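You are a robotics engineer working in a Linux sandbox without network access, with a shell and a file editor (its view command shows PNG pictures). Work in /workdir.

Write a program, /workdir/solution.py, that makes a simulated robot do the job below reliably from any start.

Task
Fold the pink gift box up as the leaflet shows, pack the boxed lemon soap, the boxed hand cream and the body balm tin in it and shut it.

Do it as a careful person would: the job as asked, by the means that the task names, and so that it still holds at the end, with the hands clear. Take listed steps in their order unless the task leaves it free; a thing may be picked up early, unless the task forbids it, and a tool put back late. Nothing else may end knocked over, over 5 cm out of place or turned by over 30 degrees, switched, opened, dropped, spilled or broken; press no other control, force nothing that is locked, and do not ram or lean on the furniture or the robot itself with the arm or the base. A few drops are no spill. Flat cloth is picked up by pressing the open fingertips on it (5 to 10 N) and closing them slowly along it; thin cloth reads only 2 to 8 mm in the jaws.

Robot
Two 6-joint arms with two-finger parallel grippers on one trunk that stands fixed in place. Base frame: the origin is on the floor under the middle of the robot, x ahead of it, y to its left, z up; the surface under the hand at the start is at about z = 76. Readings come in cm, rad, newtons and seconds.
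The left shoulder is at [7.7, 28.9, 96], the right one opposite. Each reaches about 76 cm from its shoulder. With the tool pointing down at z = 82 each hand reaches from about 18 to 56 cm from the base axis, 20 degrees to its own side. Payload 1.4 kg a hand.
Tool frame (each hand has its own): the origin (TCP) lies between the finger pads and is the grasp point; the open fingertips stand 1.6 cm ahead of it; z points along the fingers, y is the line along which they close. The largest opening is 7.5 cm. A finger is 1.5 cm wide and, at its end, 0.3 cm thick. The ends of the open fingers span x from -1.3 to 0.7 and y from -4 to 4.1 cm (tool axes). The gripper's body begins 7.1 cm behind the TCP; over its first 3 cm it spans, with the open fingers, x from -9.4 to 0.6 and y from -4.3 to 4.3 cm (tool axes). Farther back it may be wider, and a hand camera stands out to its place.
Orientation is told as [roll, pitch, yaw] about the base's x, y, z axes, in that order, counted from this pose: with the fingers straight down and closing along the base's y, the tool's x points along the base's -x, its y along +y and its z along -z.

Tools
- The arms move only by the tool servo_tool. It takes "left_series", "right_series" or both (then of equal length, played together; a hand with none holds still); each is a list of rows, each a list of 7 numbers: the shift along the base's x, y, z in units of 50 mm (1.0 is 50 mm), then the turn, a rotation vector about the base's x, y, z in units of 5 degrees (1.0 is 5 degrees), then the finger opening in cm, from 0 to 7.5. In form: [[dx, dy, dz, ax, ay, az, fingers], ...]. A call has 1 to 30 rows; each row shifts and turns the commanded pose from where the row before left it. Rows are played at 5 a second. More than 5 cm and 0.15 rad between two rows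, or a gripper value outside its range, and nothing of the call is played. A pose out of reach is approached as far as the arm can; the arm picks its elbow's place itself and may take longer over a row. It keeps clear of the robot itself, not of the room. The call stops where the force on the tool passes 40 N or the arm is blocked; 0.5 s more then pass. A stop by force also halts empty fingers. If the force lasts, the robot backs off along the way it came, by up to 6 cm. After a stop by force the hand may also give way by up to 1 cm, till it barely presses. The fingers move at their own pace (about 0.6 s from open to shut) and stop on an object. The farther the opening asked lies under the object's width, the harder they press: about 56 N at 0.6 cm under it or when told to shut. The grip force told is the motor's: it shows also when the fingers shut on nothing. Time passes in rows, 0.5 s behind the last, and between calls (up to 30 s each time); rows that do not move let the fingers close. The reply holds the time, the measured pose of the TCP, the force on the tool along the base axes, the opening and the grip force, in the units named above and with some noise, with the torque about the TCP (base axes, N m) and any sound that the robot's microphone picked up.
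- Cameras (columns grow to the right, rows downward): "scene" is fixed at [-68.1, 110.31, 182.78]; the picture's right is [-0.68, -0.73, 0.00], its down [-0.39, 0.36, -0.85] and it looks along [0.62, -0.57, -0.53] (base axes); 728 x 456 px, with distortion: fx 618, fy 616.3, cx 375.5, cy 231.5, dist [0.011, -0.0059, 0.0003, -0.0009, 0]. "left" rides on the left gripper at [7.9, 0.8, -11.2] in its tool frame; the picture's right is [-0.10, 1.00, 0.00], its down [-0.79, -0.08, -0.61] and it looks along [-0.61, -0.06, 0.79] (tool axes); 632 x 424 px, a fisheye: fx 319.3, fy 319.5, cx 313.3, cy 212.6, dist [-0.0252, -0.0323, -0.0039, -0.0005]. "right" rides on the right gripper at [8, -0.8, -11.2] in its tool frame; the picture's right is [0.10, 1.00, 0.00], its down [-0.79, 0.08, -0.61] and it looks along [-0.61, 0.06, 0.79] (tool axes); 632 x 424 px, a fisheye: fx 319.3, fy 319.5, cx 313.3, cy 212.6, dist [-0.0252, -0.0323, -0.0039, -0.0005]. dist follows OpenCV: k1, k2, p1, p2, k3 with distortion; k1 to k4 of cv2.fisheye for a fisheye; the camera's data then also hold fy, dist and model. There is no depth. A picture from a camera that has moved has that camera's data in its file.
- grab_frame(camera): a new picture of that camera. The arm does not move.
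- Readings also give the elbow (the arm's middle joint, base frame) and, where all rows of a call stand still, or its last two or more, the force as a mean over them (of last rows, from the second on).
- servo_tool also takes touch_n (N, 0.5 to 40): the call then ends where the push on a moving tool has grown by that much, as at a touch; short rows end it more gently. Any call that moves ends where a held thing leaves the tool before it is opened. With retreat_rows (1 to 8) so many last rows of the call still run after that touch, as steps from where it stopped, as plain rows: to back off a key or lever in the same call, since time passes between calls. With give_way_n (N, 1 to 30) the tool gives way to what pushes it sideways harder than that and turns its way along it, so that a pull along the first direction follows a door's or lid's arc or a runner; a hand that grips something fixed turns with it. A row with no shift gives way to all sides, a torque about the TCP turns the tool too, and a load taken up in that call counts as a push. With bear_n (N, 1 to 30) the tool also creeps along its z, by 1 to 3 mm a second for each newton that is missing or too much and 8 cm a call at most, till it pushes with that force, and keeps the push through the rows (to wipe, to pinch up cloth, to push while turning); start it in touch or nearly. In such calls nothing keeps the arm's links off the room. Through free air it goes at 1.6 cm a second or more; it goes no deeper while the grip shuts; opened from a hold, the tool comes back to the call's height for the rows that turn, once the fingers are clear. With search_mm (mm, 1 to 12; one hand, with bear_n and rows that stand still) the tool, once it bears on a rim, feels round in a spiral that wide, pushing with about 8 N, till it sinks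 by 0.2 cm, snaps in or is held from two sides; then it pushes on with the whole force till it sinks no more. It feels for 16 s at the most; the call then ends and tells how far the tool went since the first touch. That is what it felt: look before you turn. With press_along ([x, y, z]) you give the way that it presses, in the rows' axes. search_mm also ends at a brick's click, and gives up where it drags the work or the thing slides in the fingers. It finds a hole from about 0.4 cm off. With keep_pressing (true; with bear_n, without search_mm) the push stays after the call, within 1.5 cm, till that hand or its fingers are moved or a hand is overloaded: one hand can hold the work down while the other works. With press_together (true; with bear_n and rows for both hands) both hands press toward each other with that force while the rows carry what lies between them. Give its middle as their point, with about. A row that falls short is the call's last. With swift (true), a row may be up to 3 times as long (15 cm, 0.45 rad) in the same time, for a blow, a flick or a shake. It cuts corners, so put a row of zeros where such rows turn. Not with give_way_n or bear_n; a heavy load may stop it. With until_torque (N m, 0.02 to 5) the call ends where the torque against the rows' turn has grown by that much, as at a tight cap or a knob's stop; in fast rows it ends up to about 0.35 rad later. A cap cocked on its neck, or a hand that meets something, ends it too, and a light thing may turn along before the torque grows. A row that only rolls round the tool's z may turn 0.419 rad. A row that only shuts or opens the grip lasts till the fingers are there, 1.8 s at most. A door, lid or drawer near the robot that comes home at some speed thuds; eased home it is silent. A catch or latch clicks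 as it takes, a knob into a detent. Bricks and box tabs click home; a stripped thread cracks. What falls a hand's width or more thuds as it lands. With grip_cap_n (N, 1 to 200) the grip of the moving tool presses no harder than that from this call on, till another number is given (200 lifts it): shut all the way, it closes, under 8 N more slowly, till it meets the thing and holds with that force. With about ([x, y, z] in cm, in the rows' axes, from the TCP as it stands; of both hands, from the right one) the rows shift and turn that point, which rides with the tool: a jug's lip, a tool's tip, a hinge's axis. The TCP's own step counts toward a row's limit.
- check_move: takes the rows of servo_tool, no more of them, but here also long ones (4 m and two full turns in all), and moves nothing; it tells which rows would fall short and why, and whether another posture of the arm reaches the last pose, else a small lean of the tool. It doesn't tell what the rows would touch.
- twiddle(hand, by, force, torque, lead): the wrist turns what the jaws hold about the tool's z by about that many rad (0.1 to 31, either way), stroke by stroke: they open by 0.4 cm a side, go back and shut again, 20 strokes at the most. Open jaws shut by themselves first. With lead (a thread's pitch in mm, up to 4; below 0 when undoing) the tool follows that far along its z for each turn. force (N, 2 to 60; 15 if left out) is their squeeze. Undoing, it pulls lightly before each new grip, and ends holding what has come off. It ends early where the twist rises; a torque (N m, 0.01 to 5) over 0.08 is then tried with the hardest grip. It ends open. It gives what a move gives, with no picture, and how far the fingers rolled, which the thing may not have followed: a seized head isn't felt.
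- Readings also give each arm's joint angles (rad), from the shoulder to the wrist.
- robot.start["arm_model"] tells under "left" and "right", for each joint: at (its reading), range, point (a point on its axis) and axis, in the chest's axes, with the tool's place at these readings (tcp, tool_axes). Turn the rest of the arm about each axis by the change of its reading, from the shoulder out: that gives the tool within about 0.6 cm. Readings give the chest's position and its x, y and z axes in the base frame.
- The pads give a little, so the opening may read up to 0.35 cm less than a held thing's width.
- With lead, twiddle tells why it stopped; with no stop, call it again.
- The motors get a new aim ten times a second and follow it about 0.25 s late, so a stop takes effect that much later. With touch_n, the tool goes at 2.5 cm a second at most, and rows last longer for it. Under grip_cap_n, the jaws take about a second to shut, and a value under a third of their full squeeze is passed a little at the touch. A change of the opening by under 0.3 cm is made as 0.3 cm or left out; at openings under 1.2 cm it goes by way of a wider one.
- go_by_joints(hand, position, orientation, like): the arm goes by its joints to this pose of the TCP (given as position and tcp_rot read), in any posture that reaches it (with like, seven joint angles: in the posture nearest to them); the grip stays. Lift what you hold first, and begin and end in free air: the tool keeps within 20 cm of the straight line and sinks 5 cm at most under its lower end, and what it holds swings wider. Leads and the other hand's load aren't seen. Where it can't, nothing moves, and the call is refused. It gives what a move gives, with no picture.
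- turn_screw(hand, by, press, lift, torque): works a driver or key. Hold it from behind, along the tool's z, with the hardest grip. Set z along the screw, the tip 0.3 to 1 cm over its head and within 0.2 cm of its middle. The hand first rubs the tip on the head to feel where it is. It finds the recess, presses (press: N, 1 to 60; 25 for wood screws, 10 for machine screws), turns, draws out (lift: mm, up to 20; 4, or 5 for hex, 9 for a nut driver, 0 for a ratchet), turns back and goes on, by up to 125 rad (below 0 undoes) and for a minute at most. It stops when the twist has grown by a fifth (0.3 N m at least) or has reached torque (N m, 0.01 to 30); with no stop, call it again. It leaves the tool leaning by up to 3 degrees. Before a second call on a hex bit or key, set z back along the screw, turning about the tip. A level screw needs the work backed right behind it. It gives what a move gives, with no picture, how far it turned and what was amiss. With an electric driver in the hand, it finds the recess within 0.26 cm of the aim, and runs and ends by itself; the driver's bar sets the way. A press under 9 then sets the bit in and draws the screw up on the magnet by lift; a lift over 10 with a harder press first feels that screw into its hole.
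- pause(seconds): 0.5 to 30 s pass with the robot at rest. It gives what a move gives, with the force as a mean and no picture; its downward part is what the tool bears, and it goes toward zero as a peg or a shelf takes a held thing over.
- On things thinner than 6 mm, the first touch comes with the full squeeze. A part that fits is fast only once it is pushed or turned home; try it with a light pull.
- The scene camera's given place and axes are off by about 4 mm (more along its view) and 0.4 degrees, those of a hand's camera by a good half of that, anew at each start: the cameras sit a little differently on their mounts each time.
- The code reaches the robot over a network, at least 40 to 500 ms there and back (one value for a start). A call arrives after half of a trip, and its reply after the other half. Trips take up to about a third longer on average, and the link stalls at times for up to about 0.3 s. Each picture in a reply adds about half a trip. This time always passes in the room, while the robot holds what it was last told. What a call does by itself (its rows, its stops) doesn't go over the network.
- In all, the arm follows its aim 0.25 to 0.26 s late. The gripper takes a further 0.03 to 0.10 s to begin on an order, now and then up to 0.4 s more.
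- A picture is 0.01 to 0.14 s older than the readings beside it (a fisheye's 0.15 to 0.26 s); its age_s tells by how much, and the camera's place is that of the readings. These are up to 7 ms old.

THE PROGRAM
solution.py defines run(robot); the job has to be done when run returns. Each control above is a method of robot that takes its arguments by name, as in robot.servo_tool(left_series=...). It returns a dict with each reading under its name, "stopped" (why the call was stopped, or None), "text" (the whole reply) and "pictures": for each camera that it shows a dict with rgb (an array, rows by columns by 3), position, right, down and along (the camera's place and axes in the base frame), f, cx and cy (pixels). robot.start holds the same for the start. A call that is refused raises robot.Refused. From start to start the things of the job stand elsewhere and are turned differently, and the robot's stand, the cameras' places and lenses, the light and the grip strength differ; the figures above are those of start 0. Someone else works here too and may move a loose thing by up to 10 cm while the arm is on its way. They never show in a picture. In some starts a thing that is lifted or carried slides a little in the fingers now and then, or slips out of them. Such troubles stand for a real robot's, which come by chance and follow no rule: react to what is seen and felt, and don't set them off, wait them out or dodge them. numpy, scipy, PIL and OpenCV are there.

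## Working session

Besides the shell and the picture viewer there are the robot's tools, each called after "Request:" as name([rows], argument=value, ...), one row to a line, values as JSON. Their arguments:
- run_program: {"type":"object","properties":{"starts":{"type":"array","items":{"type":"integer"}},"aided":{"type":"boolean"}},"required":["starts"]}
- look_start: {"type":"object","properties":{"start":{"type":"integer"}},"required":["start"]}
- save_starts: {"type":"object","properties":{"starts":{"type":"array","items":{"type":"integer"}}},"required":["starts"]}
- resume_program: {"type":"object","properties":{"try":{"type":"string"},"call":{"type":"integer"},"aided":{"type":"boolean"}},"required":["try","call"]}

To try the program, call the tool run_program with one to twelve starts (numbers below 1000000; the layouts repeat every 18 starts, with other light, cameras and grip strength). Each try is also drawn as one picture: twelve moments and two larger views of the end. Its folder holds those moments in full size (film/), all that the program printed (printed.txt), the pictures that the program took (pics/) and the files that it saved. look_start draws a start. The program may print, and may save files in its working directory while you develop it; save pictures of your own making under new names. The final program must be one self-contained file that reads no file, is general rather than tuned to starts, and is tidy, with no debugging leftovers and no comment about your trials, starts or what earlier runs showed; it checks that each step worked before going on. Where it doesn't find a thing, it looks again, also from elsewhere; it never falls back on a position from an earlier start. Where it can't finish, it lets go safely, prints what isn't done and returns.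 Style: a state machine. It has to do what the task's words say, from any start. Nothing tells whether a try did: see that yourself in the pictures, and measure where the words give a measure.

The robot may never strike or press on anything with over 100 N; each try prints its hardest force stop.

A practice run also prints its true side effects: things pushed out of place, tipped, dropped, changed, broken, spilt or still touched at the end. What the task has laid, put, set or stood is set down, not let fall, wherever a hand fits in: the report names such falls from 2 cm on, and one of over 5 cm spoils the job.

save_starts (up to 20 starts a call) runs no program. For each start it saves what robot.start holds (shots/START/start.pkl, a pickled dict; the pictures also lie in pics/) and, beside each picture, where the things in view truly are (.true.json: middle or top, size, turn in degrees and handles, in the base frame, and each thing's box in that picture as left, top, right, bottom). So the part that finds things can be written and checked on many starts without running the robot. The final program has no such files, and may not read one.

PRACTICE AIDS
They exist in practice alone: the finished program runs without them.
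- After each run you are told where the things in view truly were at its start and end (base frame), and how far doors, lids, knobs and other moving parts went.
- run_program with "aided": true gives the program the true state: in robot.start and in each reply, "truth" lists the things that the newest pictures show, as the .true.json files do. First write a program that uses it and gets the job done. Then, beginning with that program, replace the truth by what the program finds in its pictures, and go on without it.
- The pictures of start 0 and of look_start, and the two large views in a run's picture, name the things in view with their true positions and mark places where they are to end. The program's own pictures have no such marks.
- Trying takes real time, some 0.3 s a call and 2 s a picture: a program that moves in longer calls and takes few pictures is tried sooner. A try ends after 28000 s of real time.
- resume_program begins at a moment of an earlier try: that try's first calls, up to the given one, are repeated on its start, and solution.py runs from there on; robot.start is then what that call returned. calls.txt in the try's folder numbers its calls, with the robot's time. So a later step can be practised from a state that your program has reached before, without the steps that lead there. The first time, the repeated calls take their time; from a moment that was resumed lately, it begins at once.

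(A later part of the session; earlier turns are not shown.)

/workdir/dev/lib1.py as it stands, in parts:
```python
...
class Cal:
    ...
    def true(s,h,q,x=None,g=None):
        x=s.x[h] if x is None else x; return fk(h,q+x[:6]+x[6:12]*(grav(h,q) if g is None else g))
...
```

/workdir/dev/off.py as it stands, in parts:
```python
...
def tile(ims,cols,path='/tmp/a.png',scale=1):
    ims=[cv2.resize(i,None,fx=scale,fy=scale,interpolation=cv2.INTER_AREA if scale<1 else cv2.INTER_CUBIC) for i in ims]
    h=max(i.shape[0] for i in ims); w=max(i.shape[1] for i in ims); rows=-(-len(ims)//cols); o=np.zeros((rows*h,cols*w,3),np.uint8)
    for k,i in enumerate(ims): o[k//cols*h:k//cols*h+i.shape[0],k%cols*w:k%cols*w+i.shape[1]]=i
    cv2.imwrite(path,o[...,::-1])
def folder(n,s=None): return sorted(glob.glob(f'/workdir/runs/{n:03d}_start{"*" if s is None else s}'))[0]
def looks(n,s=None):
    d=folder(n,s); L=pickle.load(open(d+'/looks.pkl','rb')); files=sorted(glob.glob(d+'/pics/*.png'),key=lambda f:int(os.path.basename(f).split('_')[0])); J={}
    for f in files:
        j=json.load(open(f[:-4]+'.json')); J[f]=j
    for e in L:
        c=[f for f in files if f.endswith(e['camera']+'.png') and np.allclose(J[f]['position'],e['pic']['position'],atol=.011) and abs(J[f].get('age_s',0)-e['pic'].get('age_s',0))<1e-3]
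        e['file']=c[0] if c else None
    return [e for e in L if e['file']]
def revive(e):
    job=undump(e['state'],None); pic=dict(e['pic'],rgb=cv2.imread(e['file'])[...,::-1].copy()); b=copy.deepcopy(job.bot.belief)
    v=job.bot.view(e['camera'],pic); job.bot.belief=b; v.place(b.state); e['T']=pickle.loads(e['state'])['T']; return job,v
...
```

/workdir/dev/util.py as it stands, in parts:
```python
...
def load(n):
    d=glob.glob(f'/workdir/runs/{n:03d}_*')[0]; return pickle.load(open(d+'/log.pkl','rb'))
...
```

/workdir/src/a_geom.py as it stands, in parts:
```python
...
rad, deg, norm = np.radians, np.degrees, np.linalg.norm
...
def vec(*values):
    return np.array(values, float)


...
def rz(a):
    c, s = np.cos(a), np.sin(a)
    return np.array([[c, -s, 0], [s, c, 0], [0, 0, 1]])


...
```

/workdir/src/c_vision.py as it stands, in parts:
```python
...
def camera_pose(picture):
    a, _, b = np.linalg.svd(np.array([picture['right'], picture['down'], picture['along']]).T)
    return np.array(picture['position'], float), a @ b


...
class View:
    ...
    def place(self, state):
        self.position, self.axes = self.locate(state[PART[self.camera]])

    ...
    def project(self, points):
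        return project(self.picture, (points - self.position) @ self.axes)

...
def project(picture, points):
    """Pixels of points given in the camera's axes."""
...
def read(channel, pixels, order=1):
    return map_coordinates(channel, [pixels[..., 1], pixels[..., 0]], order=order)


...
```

```bash
cd /workdir/dev; for i in 19 20 21; do echo "--- e$i"; cat e$i.py; done; grep -l "side(B" e*.py; python3 - <<'E'
import json,glob
for n in range(18):
    f=glob.glob(f'/workdir/shots/{n}/pics/*scene.true.json')[0]; T={}
    for g in glob.glob(f'/workdir/shots/{n}/pics/*.true.json'):
        j=json.load(open(g)); j=j if isinstance(j,list) else j.get('things',j)
        for t in j: T[t['name']]=t
    b=T['pink gift box']; print(n,b['centre'][:2],(b['yaw'])%360-180,[(k[6:10],T[k]['centre'][:2],T[k].get('yaw')) for k in ('boxed hand cream','boxed lemon soap','body balm tin') if k in T],[k for k in T if 'pink' not in k and 'boxed' not in k and 'balm' not in k])
E
```

```text
--- e19
def run(robot):
    B=D2(Count(robot,180)); B.restore(BLOB); h='left'; su=-1; sd=1
    B.up('left'); B.sync(); B.tell('right','r'); park(B,'left'); holdb(B,'right',-4,u=2)
    R=hand(-90,15,-20); H=np.array([-9.15,4,.13]); T=lambda a,r=4:tipat(H,su*X,UP,r,a,R)
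    p=T(52,4.2)*[1,1,0]+su*X; B.over(h,p+8*UP,R,g=0); B.do(h,[p+2.5*UP],R,tag='start')
    def rel(a0): B.do(h,[T(k) for k in np.linspace(a0,66,6)],R,v=.15,tag='slow')
    for dw in (0,20,0):
        B.follow(h,[T(k) for k in (70,100,120,135)],R,n=0); B.do(h,[(T(143),[6,-2,-20])],R,tag='press',v=.5)
        if dw: B.r=B.robot.pause(seconds=dw); B.tell(h,'dwell')
        B.do(h,[(T(138),[4,-1,-5])],R); rel(130)
    B.r=B.robot.pause(seconds=30); B.tell(h,'wait')
    B.follow(h,[T(80),T(100)],R,n=1,tag='100'); B.do(h,[T(65)],R,v=3,tag='fast')
    B.follow(h,[T(80),T(100)],R,n=1); rel(95)
    B.up(h); R,p=carry(B,h,-1,2,None); B.play({h:[(*B.cmd[h],g) for g in (.6,.6,1.,1.,1.4,1.4,1.8,1.8,2.2,2.2,2.6,3)]}); B.tell(h,'slow open')
--- e20
def run(robot):
    B=D2(Count(robot,180)); B.restore(BLOB)
    B.up('left'); B.sync(); holdb(B,'left',4,16,u=-3); overfold2(B,'right',1,84); park(B,'right'); park(B,'left'); holdb(B,'right',-4,u=2)
    overfold2(B,'left',-1,60); park(B,'right'); B.sync(); move_box(B,'left',-1,2,[33,-9,np.pi]); park(B,'left'); mark(B,'s1'); holdb(B,'right',-6)
    for su in (-1,1): turn_ear(B,'left',su,1,158,4.5,3.4); B.sync()
    park(B,'left'); park(B,'right'); holdb(B,'left',6,15)
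    for su in (-1,1): turn_ear(B,'right',su,-1,158,4.5,3.4); B.sync()
    park(B,'right'); park(B,'left'); B.sync(); mark(B,'s2'); B.save()
--- e21
def run(robot):
    B=D2(Count(robot,180)); B.restore(BLOB); h='left'; su=-1; sd=1
    B.up('left'); B.sync(); park(B,'left'); holdb(B,'right',-4,u=2)
    R=hand(-90,15,-20); H=np.array([-9.15,4,.13]); T=lambda a,r=4.2:tipat(H,su*X,UP,r,a,R)
    p=T(52,4.2)*[1,1,0]+su*X; B.over(h,p+8*UP,R,g=0); B.do(h,[p+2.5*UP],R)
    for a,dw in ((100,0),(100,10),(100,30),(100,120),(100,300),(125,0),(125,10),(125,30),(125,120)):
        B.follow(h,[T(k) for k in np.linspace(70,a,3)],R,n=2); t0=tr(B,'right side')
        while dw>0: B.r=B.robot.pause(seconds=min(dw,30)); dw-=30
        t1=tr(B,'right side'); B.do(h,[T(k) for k in np.linspace(a-10,52,5)],R,v=.5); print(a,dw,t0,t1,tr(B,'right side'),B.r['time'])
e28.py
e7.py
e9.py
0 [43.7, -10.3] -29.0 [('hand', [68.4, -4.4], 91.0), ('lemo', [68.1, -18.4], 91.0), ('alm ', [68.7, 8.0], 89.0)] []
1 [25.4, -6.9] -8.0 [('hand', [49.7, -6.2], -89.0), ('lemo', [49.9, 7.8], -89.0), ('alm ', [49.4, -18.7], -91.0)] []
2 [34.8, 12.8] 3.0 [('hand', [57.0, -3.3], 91.0), ('lemo', [56.8, -17.3], 91.0), ('alm ', [57.2, 9.2], 89.0)] []
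3 [26.9, 4.2] 25.0 [('hand', [52.8, 1.1], -80.0), ('lemo', [50.9, 14.9], -80.0), ('alm ', [54.4, -11.3], -82.0)] []
4 [29.9, -6.0] 19.0 [('hand', [56.5, -5.3], 87.0), ('lemo', [55.3, -19.2], 87.0), ('alm ', [57.6, 7.2], 85.0)] []
5 [35.7, -5.3] 2.0 [('hand', [56.5, -13.8], -98.0), ('lemo', [58.9, 0.0], -98.0), ('alm ', [54.4, -26.2], -100.0)] []
6 [37.3, -0.8] -15.0 [('hand', [59.8, -10.1], -92.0), ('lemo', [60.7, 3.9], -92.0), ('alm ', [59.0, -22.6], -94.0)] []
7 [31.6, 9.5] 9.0 [('hand', [56.7, 7.0], -89.0), ('lemo', [56.9, 21.0], -89.0), ('alm ', [56.5, -5.5], -91.0)] []
8 [38.9, 0.4] -18.0 [('hand', [61.3, 1.9], -98.0), ('lemo', [63.6, 15.7], -98.0), ('alm ', [59.1, -10.4], -100.0)] []
9 [26.3, 5.5] 5.0 [('hand', [52.0, 6.3], 83.0), ('lemo', [49.7, -7.5], 83.0), ('alm ', [54.0, 18.7], 81.0)] []
10 [37.6, 6.0] -29.0 [('hand', [62.9, 1.8], -86.0), ('lemo', [62.5, 15.8], -86.0), ('alm ', [63.2, -10.7], -88.0)] []
11 [30.2, -13.5] 11.0 [('hand', [53.7, -11.7], -89.0), ('lemo', [53.9, 2.3], -89.0), ('alm ', [53.5, -24.2], -91.0)] []
12 [33.8, -4.4] -22.0 [('hand', [54.1, -19.2], -90.0), ('lemo', [54.6, -5.2], -90.0), ('alm ', [53.6, -31.7], -92.0)] []
13 [31.8, 6.3] -24.0 [('hand', [55.8, -1.4], -93.0), ('lemo', [56.9, 12.6], -93.0), ('alm ', [54.8, -13.8], -95.0)] []
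14 [39.0, -9.6] -10.0 [('hand', [61.1, -2.7], -91.0), ('lemo', [61.9, 11.3], -91.0), ('alm ', [60.5, -15.2], -93.0)] []
15 [35.4, 8.5] -12.0 [('hand', [56.7, 2.4], -92.0), ('lemo', [57.7, 16.4], -92.0), ('alm ', [55.9, -10.1], -94.0)] []
16 [29.8, -14.9] 20.0 [('hand', [57.4, -6.9], -85.0), ('lemo', [56.6, 7.1], -85.0), ('alm ', [58.0, -19.3], -87.0)] ['gift box leaflet']
17 [38.4, -7.7] 7.0 [('hand', [61.8, -15.4], -79.0), ('lemo', [59.6, -1.6], -79.0), ('alm ', [63.9, -27.7], -81.0)] []
```

```bash
cd /workdir/dev; for i in 7 9; do echo "--- e$i"; cat e$i.py; done; cat > /tmp/v.py <<'E'
exec(open('/workdir/dev/off.py').read())
ims=[]
for s in (0,1,2,9,10,16):
    L=looks(56,s); e=L[3]; ims.append(cv2.imread(e['file'])[...,::-1])
tile(ims,3,scale=.8)
E
python3 /tmp/v.py
```

```text
--- e7
def run(robot):
    B=D2(robot); B.restore(BLOB); B.fly('right',[30,-28,92],R_DOWN); Rh=hand(0,0,-25)
    B.hold('left',1,3,Rh,6); B.drag('left',32,-5)
    B.hold('left',*B.loc('left')[:2],Rh,18,z0=0,tag='hold'); B.sync()
    side(B,'right',1,-4); B.snap('right')
    B.fly('right',[30,-25,90],R_DOWN)
    B.sync(); B.drag('left',39,-5)
    B.hold('left',*B.loc('left')[:2],Rh,18,z0=0,tag='hold'); B.sync()
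    side(B,'right',-1,-4); B.snap('right'); B.snap('left'); B.snap('scene')
    B.save(); B.keep()
--- e9
def run(robot):
    B=D2(robot); B.restore(BLOB); B.fly('left',[28,22,92],R_DOWN); X=np.array([1.,0,0]); Y=np.array([0,1.,0]); Rh=hand(0,0,-20)
    for k in range(2): pinch(B,'right',14.29*X-4*Y,X,90,P=22)
    B.fly('right',[34,-26,90],hand(60)); B.hold('left',1,3,Rh,18); B.sync()
    side(B,'right',1,-4,20); B.snap('right'); B.fly('right',[30,-28,92],R_DOWN); B.sync(); B.drag('left',38,-5); B.up('left')
    for k in range(2): pinch(B,'left',-14.29*X+3*Y,-X,-90)
    B.snap('left'); B.fly('left',[28,22,92],R_DOWN); B.hold('right',-1,-3,hand(0,0,20),18); B.sync()
    side(B,'left',-1,4,20); B.snap('left'); B.snap('right'); B.snap('scene')
    B.save(); B.keep()
```

View /tmp/a.png

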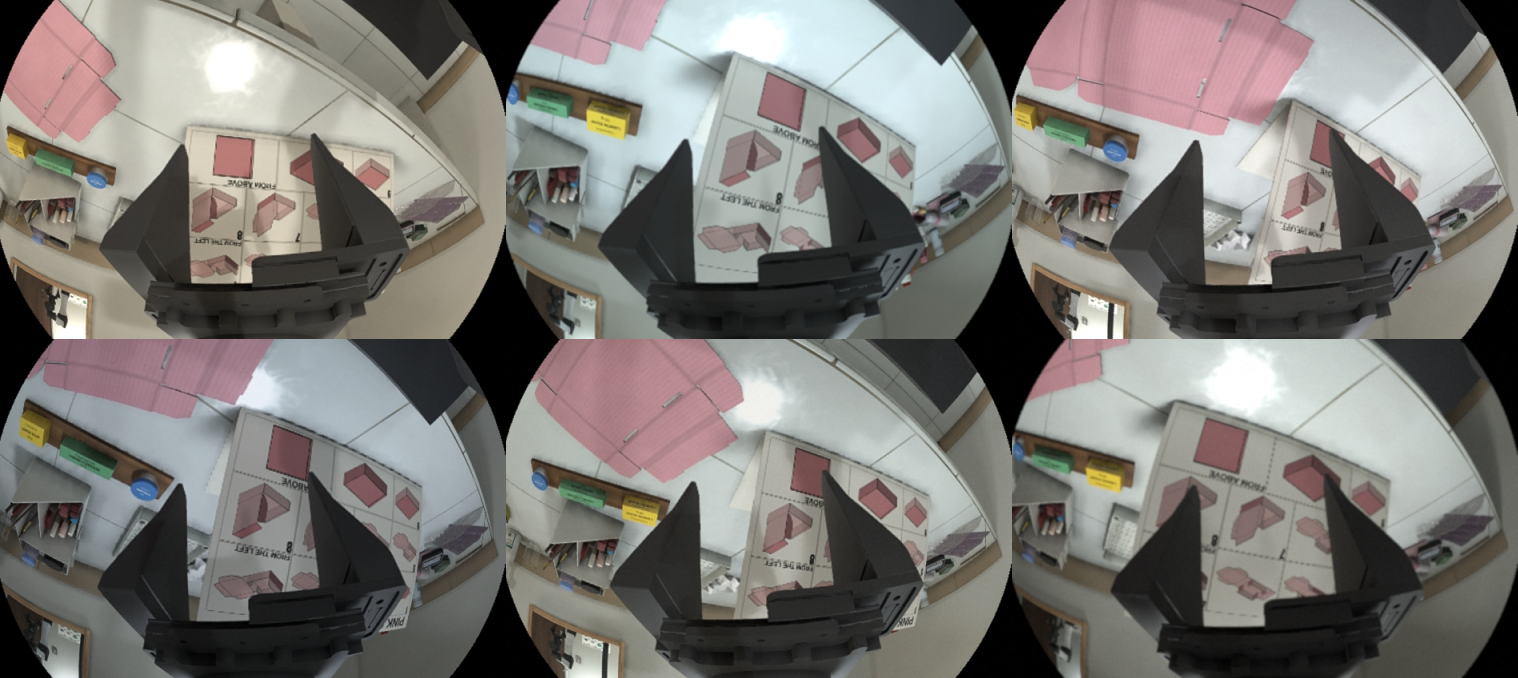

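```bash
cd /workdir/dev; cat leaf.py | head -40; python3 - <<'E'
import json,glob
for g in glob.glob(f'/workdir/shots/16/pics/*.true.json'):
    j=json.load(open(g)); j=j if isinstance(j,list) else j.get('things',j)
    for t in j:
        if 'leaflet' in t['name'] or 'balm' in t['name'] or 'soap' in t['name'] or 'cream' in t['name']: print(g[-25:],t)
E
cat > /tmp/v.py <<'E'
exec(open('/workdir/dev/off.py').read())
ims=[]
for s in range(18):
    st=pickle.load(open(f'/workdir/shots/{s}/start.pkl','rb')); p=st['pictures']['scene']; pos,ax=camera_pose(p); c=project(p,(vec(48,28,82)-pos)@ax).astype(int)
    im=np.pad(p['rgb'],((200,200),(200,200),(0,0))); ims.append(im[c[1]+200-90:c[1]+200+90,c[0]+200-130:c[0]+200+130])
tile(ims,6,scale=1.0)
E
python3 /tmp/v.py
```

```text
from util import *
ims=[]
for s in range(18):
    st=pickle.load(open(f'/workdir/shots/{s}/start.pkl','rb')); pic=st['pictures']['scene']; im=pic['rgb'].copy()
    for y in (10,20,30):
        uv=project(pic,np.array([[x,y,76] for x in (20,30,40,50)])).astype(int); cv2.polylines(im,[uv],False,(0,0,255))
    for x in (20,30,40,50):
        uv=project(pic,np.array([[x,y,76] for y in (10,20,30)])).astype(int); cv2.polylines(im,[uv],False,(255,0,0))
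    c=project(pic,np.array([38,25,82])).astype(int); im=im[max(0,c[1]-110):c[1]+110,c[0]-130:c[0]+130].copy(); cv2.putText(im,str(s),(5,20),0,.7,(255,255,0),2); ims.append(im)
tile(ims,6)
/pics/000_scene.true.json {'name': 'boxed lemon soap', 'centre': [56.6, 7.1, 78.3], 'size': [7.5, 4.8, 2.6], 'yaw': -85.0, 'tilt': 0, 'foot_top_z': [77.0, 79.6], 'box': [294, 203, 329, 236]}
/pics/000_scene.true.json {'name': 'boxed hand cream', 'centre': [57.4, -6.9, 78.3], 'size': [11.5, 3.0, 2.6], 'yaw': -85.0, 'tilt': 0, 'foot_top_z': [77.0, 79.6], 'box': [333, 172, 371, 208]}
/pics/000_scene.true.json {'name': 'body balm tin', 'centre': [58.0, -19.3, 78.2], 'size': [5.2, 5.2, 2.4], 'yaw': -87.0, 'tilt': 0, 'foot_top_z': [77.0, 79.4], 'box': [376, 154, 396, 174]}
/pics/000_scene.true.json {'name': 'gift box leaflet', 'centre': [45.3, 37.7, 89.3], 'size': [42.0, 19.3, 26.5], 'yaw': -85.0, 'tilt': 0, 'foot_top_z': [76.0, 102.5], 'box': [102, 188, 316, 420]}
/pics/000_right.true.json {'name': 'boxed lemon soap', 'centre': [56.6, 7.1, 78.3], 'size': [7.5, 4.8, 2.6], 'yaw': -85.0, 'tilt': 0, 'foot_top_z': [77.0, 79.6], 'box': [455, 236, 501, 270]}
/pics/000_right.true.json {'name': 'boxed hand cream', 'centre': [57.4, -6.9, 78.3], 'size': [11.5, 3.0, 2.6], 'yaw': -85.0, 'tilt': 0, 'foot_top_z': [77.0, 79.6], 'box': [364, 238, 386, 263]}
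/pics/000_right.true.json {'name': 'body balm tin', 'centre': [58.0, -19.3, 78.2], 'size': [5.2, 5.2, 2.4], 'yaw': -87.0, 'tilt': 0, 'foot_top_z': [77.0, 79.4], 'box': [305, 230, 339, 264]}
/pics/000_right.true.json {'name': 'gift box leaflet', 'centre': [45.3, 37.7, 89.3], 'size': [42.0, 19.3, 26.5], 'yaw': -85.0, 'tilt': 0, 'foot_top_z': [76.0, 102.5], 'box': [493, 155, 640, 387]}
6/pics/000_left.true.json {'name': 'boxed lemon soap', 'centre': [56.6, 7.1, 78.3], 'size': [7.5, 4.8, 2.6], 'yaw': -85.0, 'tilt': 0, 'foot_top_z': [77.0, 79.6], 'box': [104, 274, 116, 297]}
6/pics/000_left.true.json {'name': 'boxed hand cream', 'centre': [57.4, -6.9, 78.3], 'size': [11.5, 3.0, 2.6], 'yaw': -85.0, 'tilt': 0, 'foot_top_z': [77.0, 79.6], 'box': [58, 272, 106, 308]}
6/pics/000_left.true.json {'name': 'body balm tin', 'centre': [58.0, -19.3, 78.2], 'size': [5.2, 5.2, 2.4], 'yaw': -87.0, 'tilt': 0, 'foot_top_z': [77.0, 79.4], 'box': [40, 275, 62, 302]}
6/pics/000_left.true.json {'name': 'gift box leaflet', 'centre': [45.3, 37.7, 89.3], 'size': [42.0, 19.3, 26.5], 'yaw': -85.0, 'tilt': 0, 'foot_top_z': [76.0, 102.5], 'box': [96, 127, 547, 421]}
```

View /tmp/a.png

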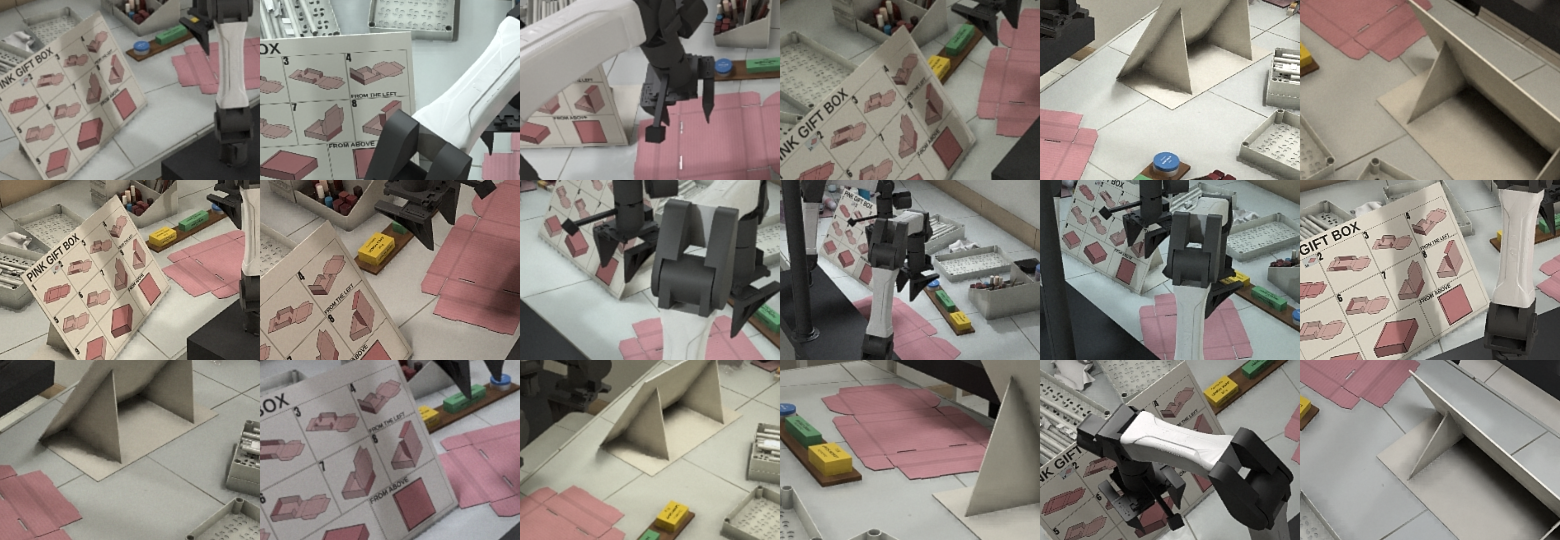

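```bash
cd /workdir/dev; cat > /tmp/v.py <<'E'
exec(open('/workdir/dev/off.py').read())
L=looks(56,16); ims=[]
for e in (L[0],L[1],L[3]):
    job,v=revive(e); v.place(pickle.loads(open(folder(56,16)+'/end.pkl','rb').read())['belief']['state'])
    a,s=np.meshgrid(np.arange(-24,24,.1),np.arange(32,-3,-.1)); sl=rad(63)
    P=np.stack([-9.65+s*np.cos(sl),-a,s*np.sin(sl)],-1)@rz(rad(5)).T+vec(45.3,37.7,76); px=v.project(P).astype(np.float32)
    im=cv2.remap(v.picture['rgb'],px[...,0],px[...,1],cv2.INTER_LINEAR)
    cv2.rectangle(im,(30,23),(450,320),(0,0,255),1); ims.append(im)
tile(ims,3)
E
python3 /tmp/v.py
```

```text
(no output)
```

View /tmp/a.png

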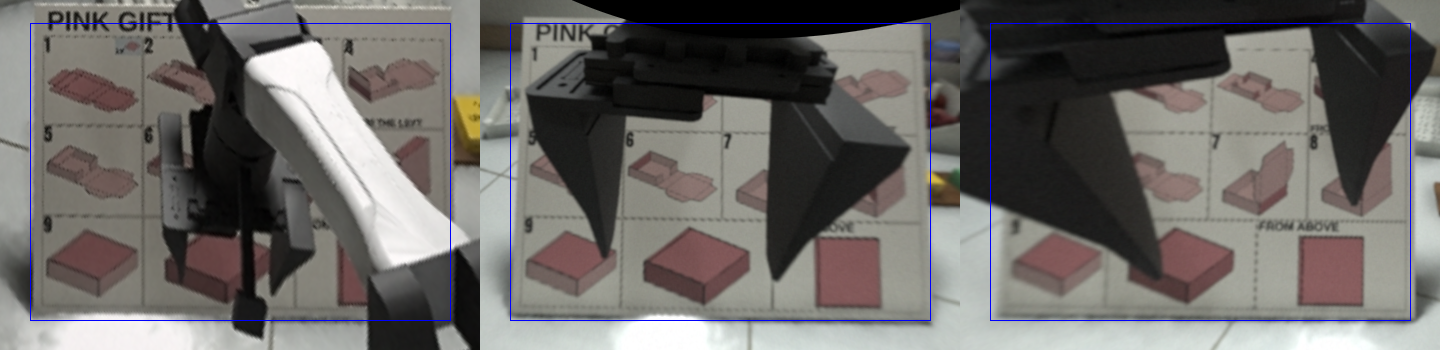

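```bash
cd /workdir; ls -d runs/05*; ls runs/051*/pics | tail -12; ls runs/055*/pics | tail -12; cat > /tmp/v.py <<'E'
exec(open('/workdir/dev/off.py').read())
f=sorted(glob.glob('/workdir/runs/051*/pics/*.png'))[-7:]+sorted(glob.glob('/workdir/runs/055*/pics/*.png'))[-2:]
tile([cv2.imread(x)[...,::-1] for x in f],3,scale=.8)
E
python3 /tmp/v.py
```

```text
runs/050_start5
runs/051_start5
runs/052_start5
runs/053_start5
runs/054_start5
runs/055_start5
runs/056_start0
runs/056_start1
runs/056_start10
runs/056_start16
runs/056_start2
runs/056_start9
521_right.json
521_right.png
533_left.json
533_left.png
542_left.json
542_left.png
553_right.json
553_right.png
559_right.json
559_right.png
568_left.json
568_left.png
618_left.json
618_left.png
620_left.json
620_left.png
622_left.json
622_left.png
624_left.json
624_left.png
625_left.json
625_left.png
633_left.json
633_left.png
```

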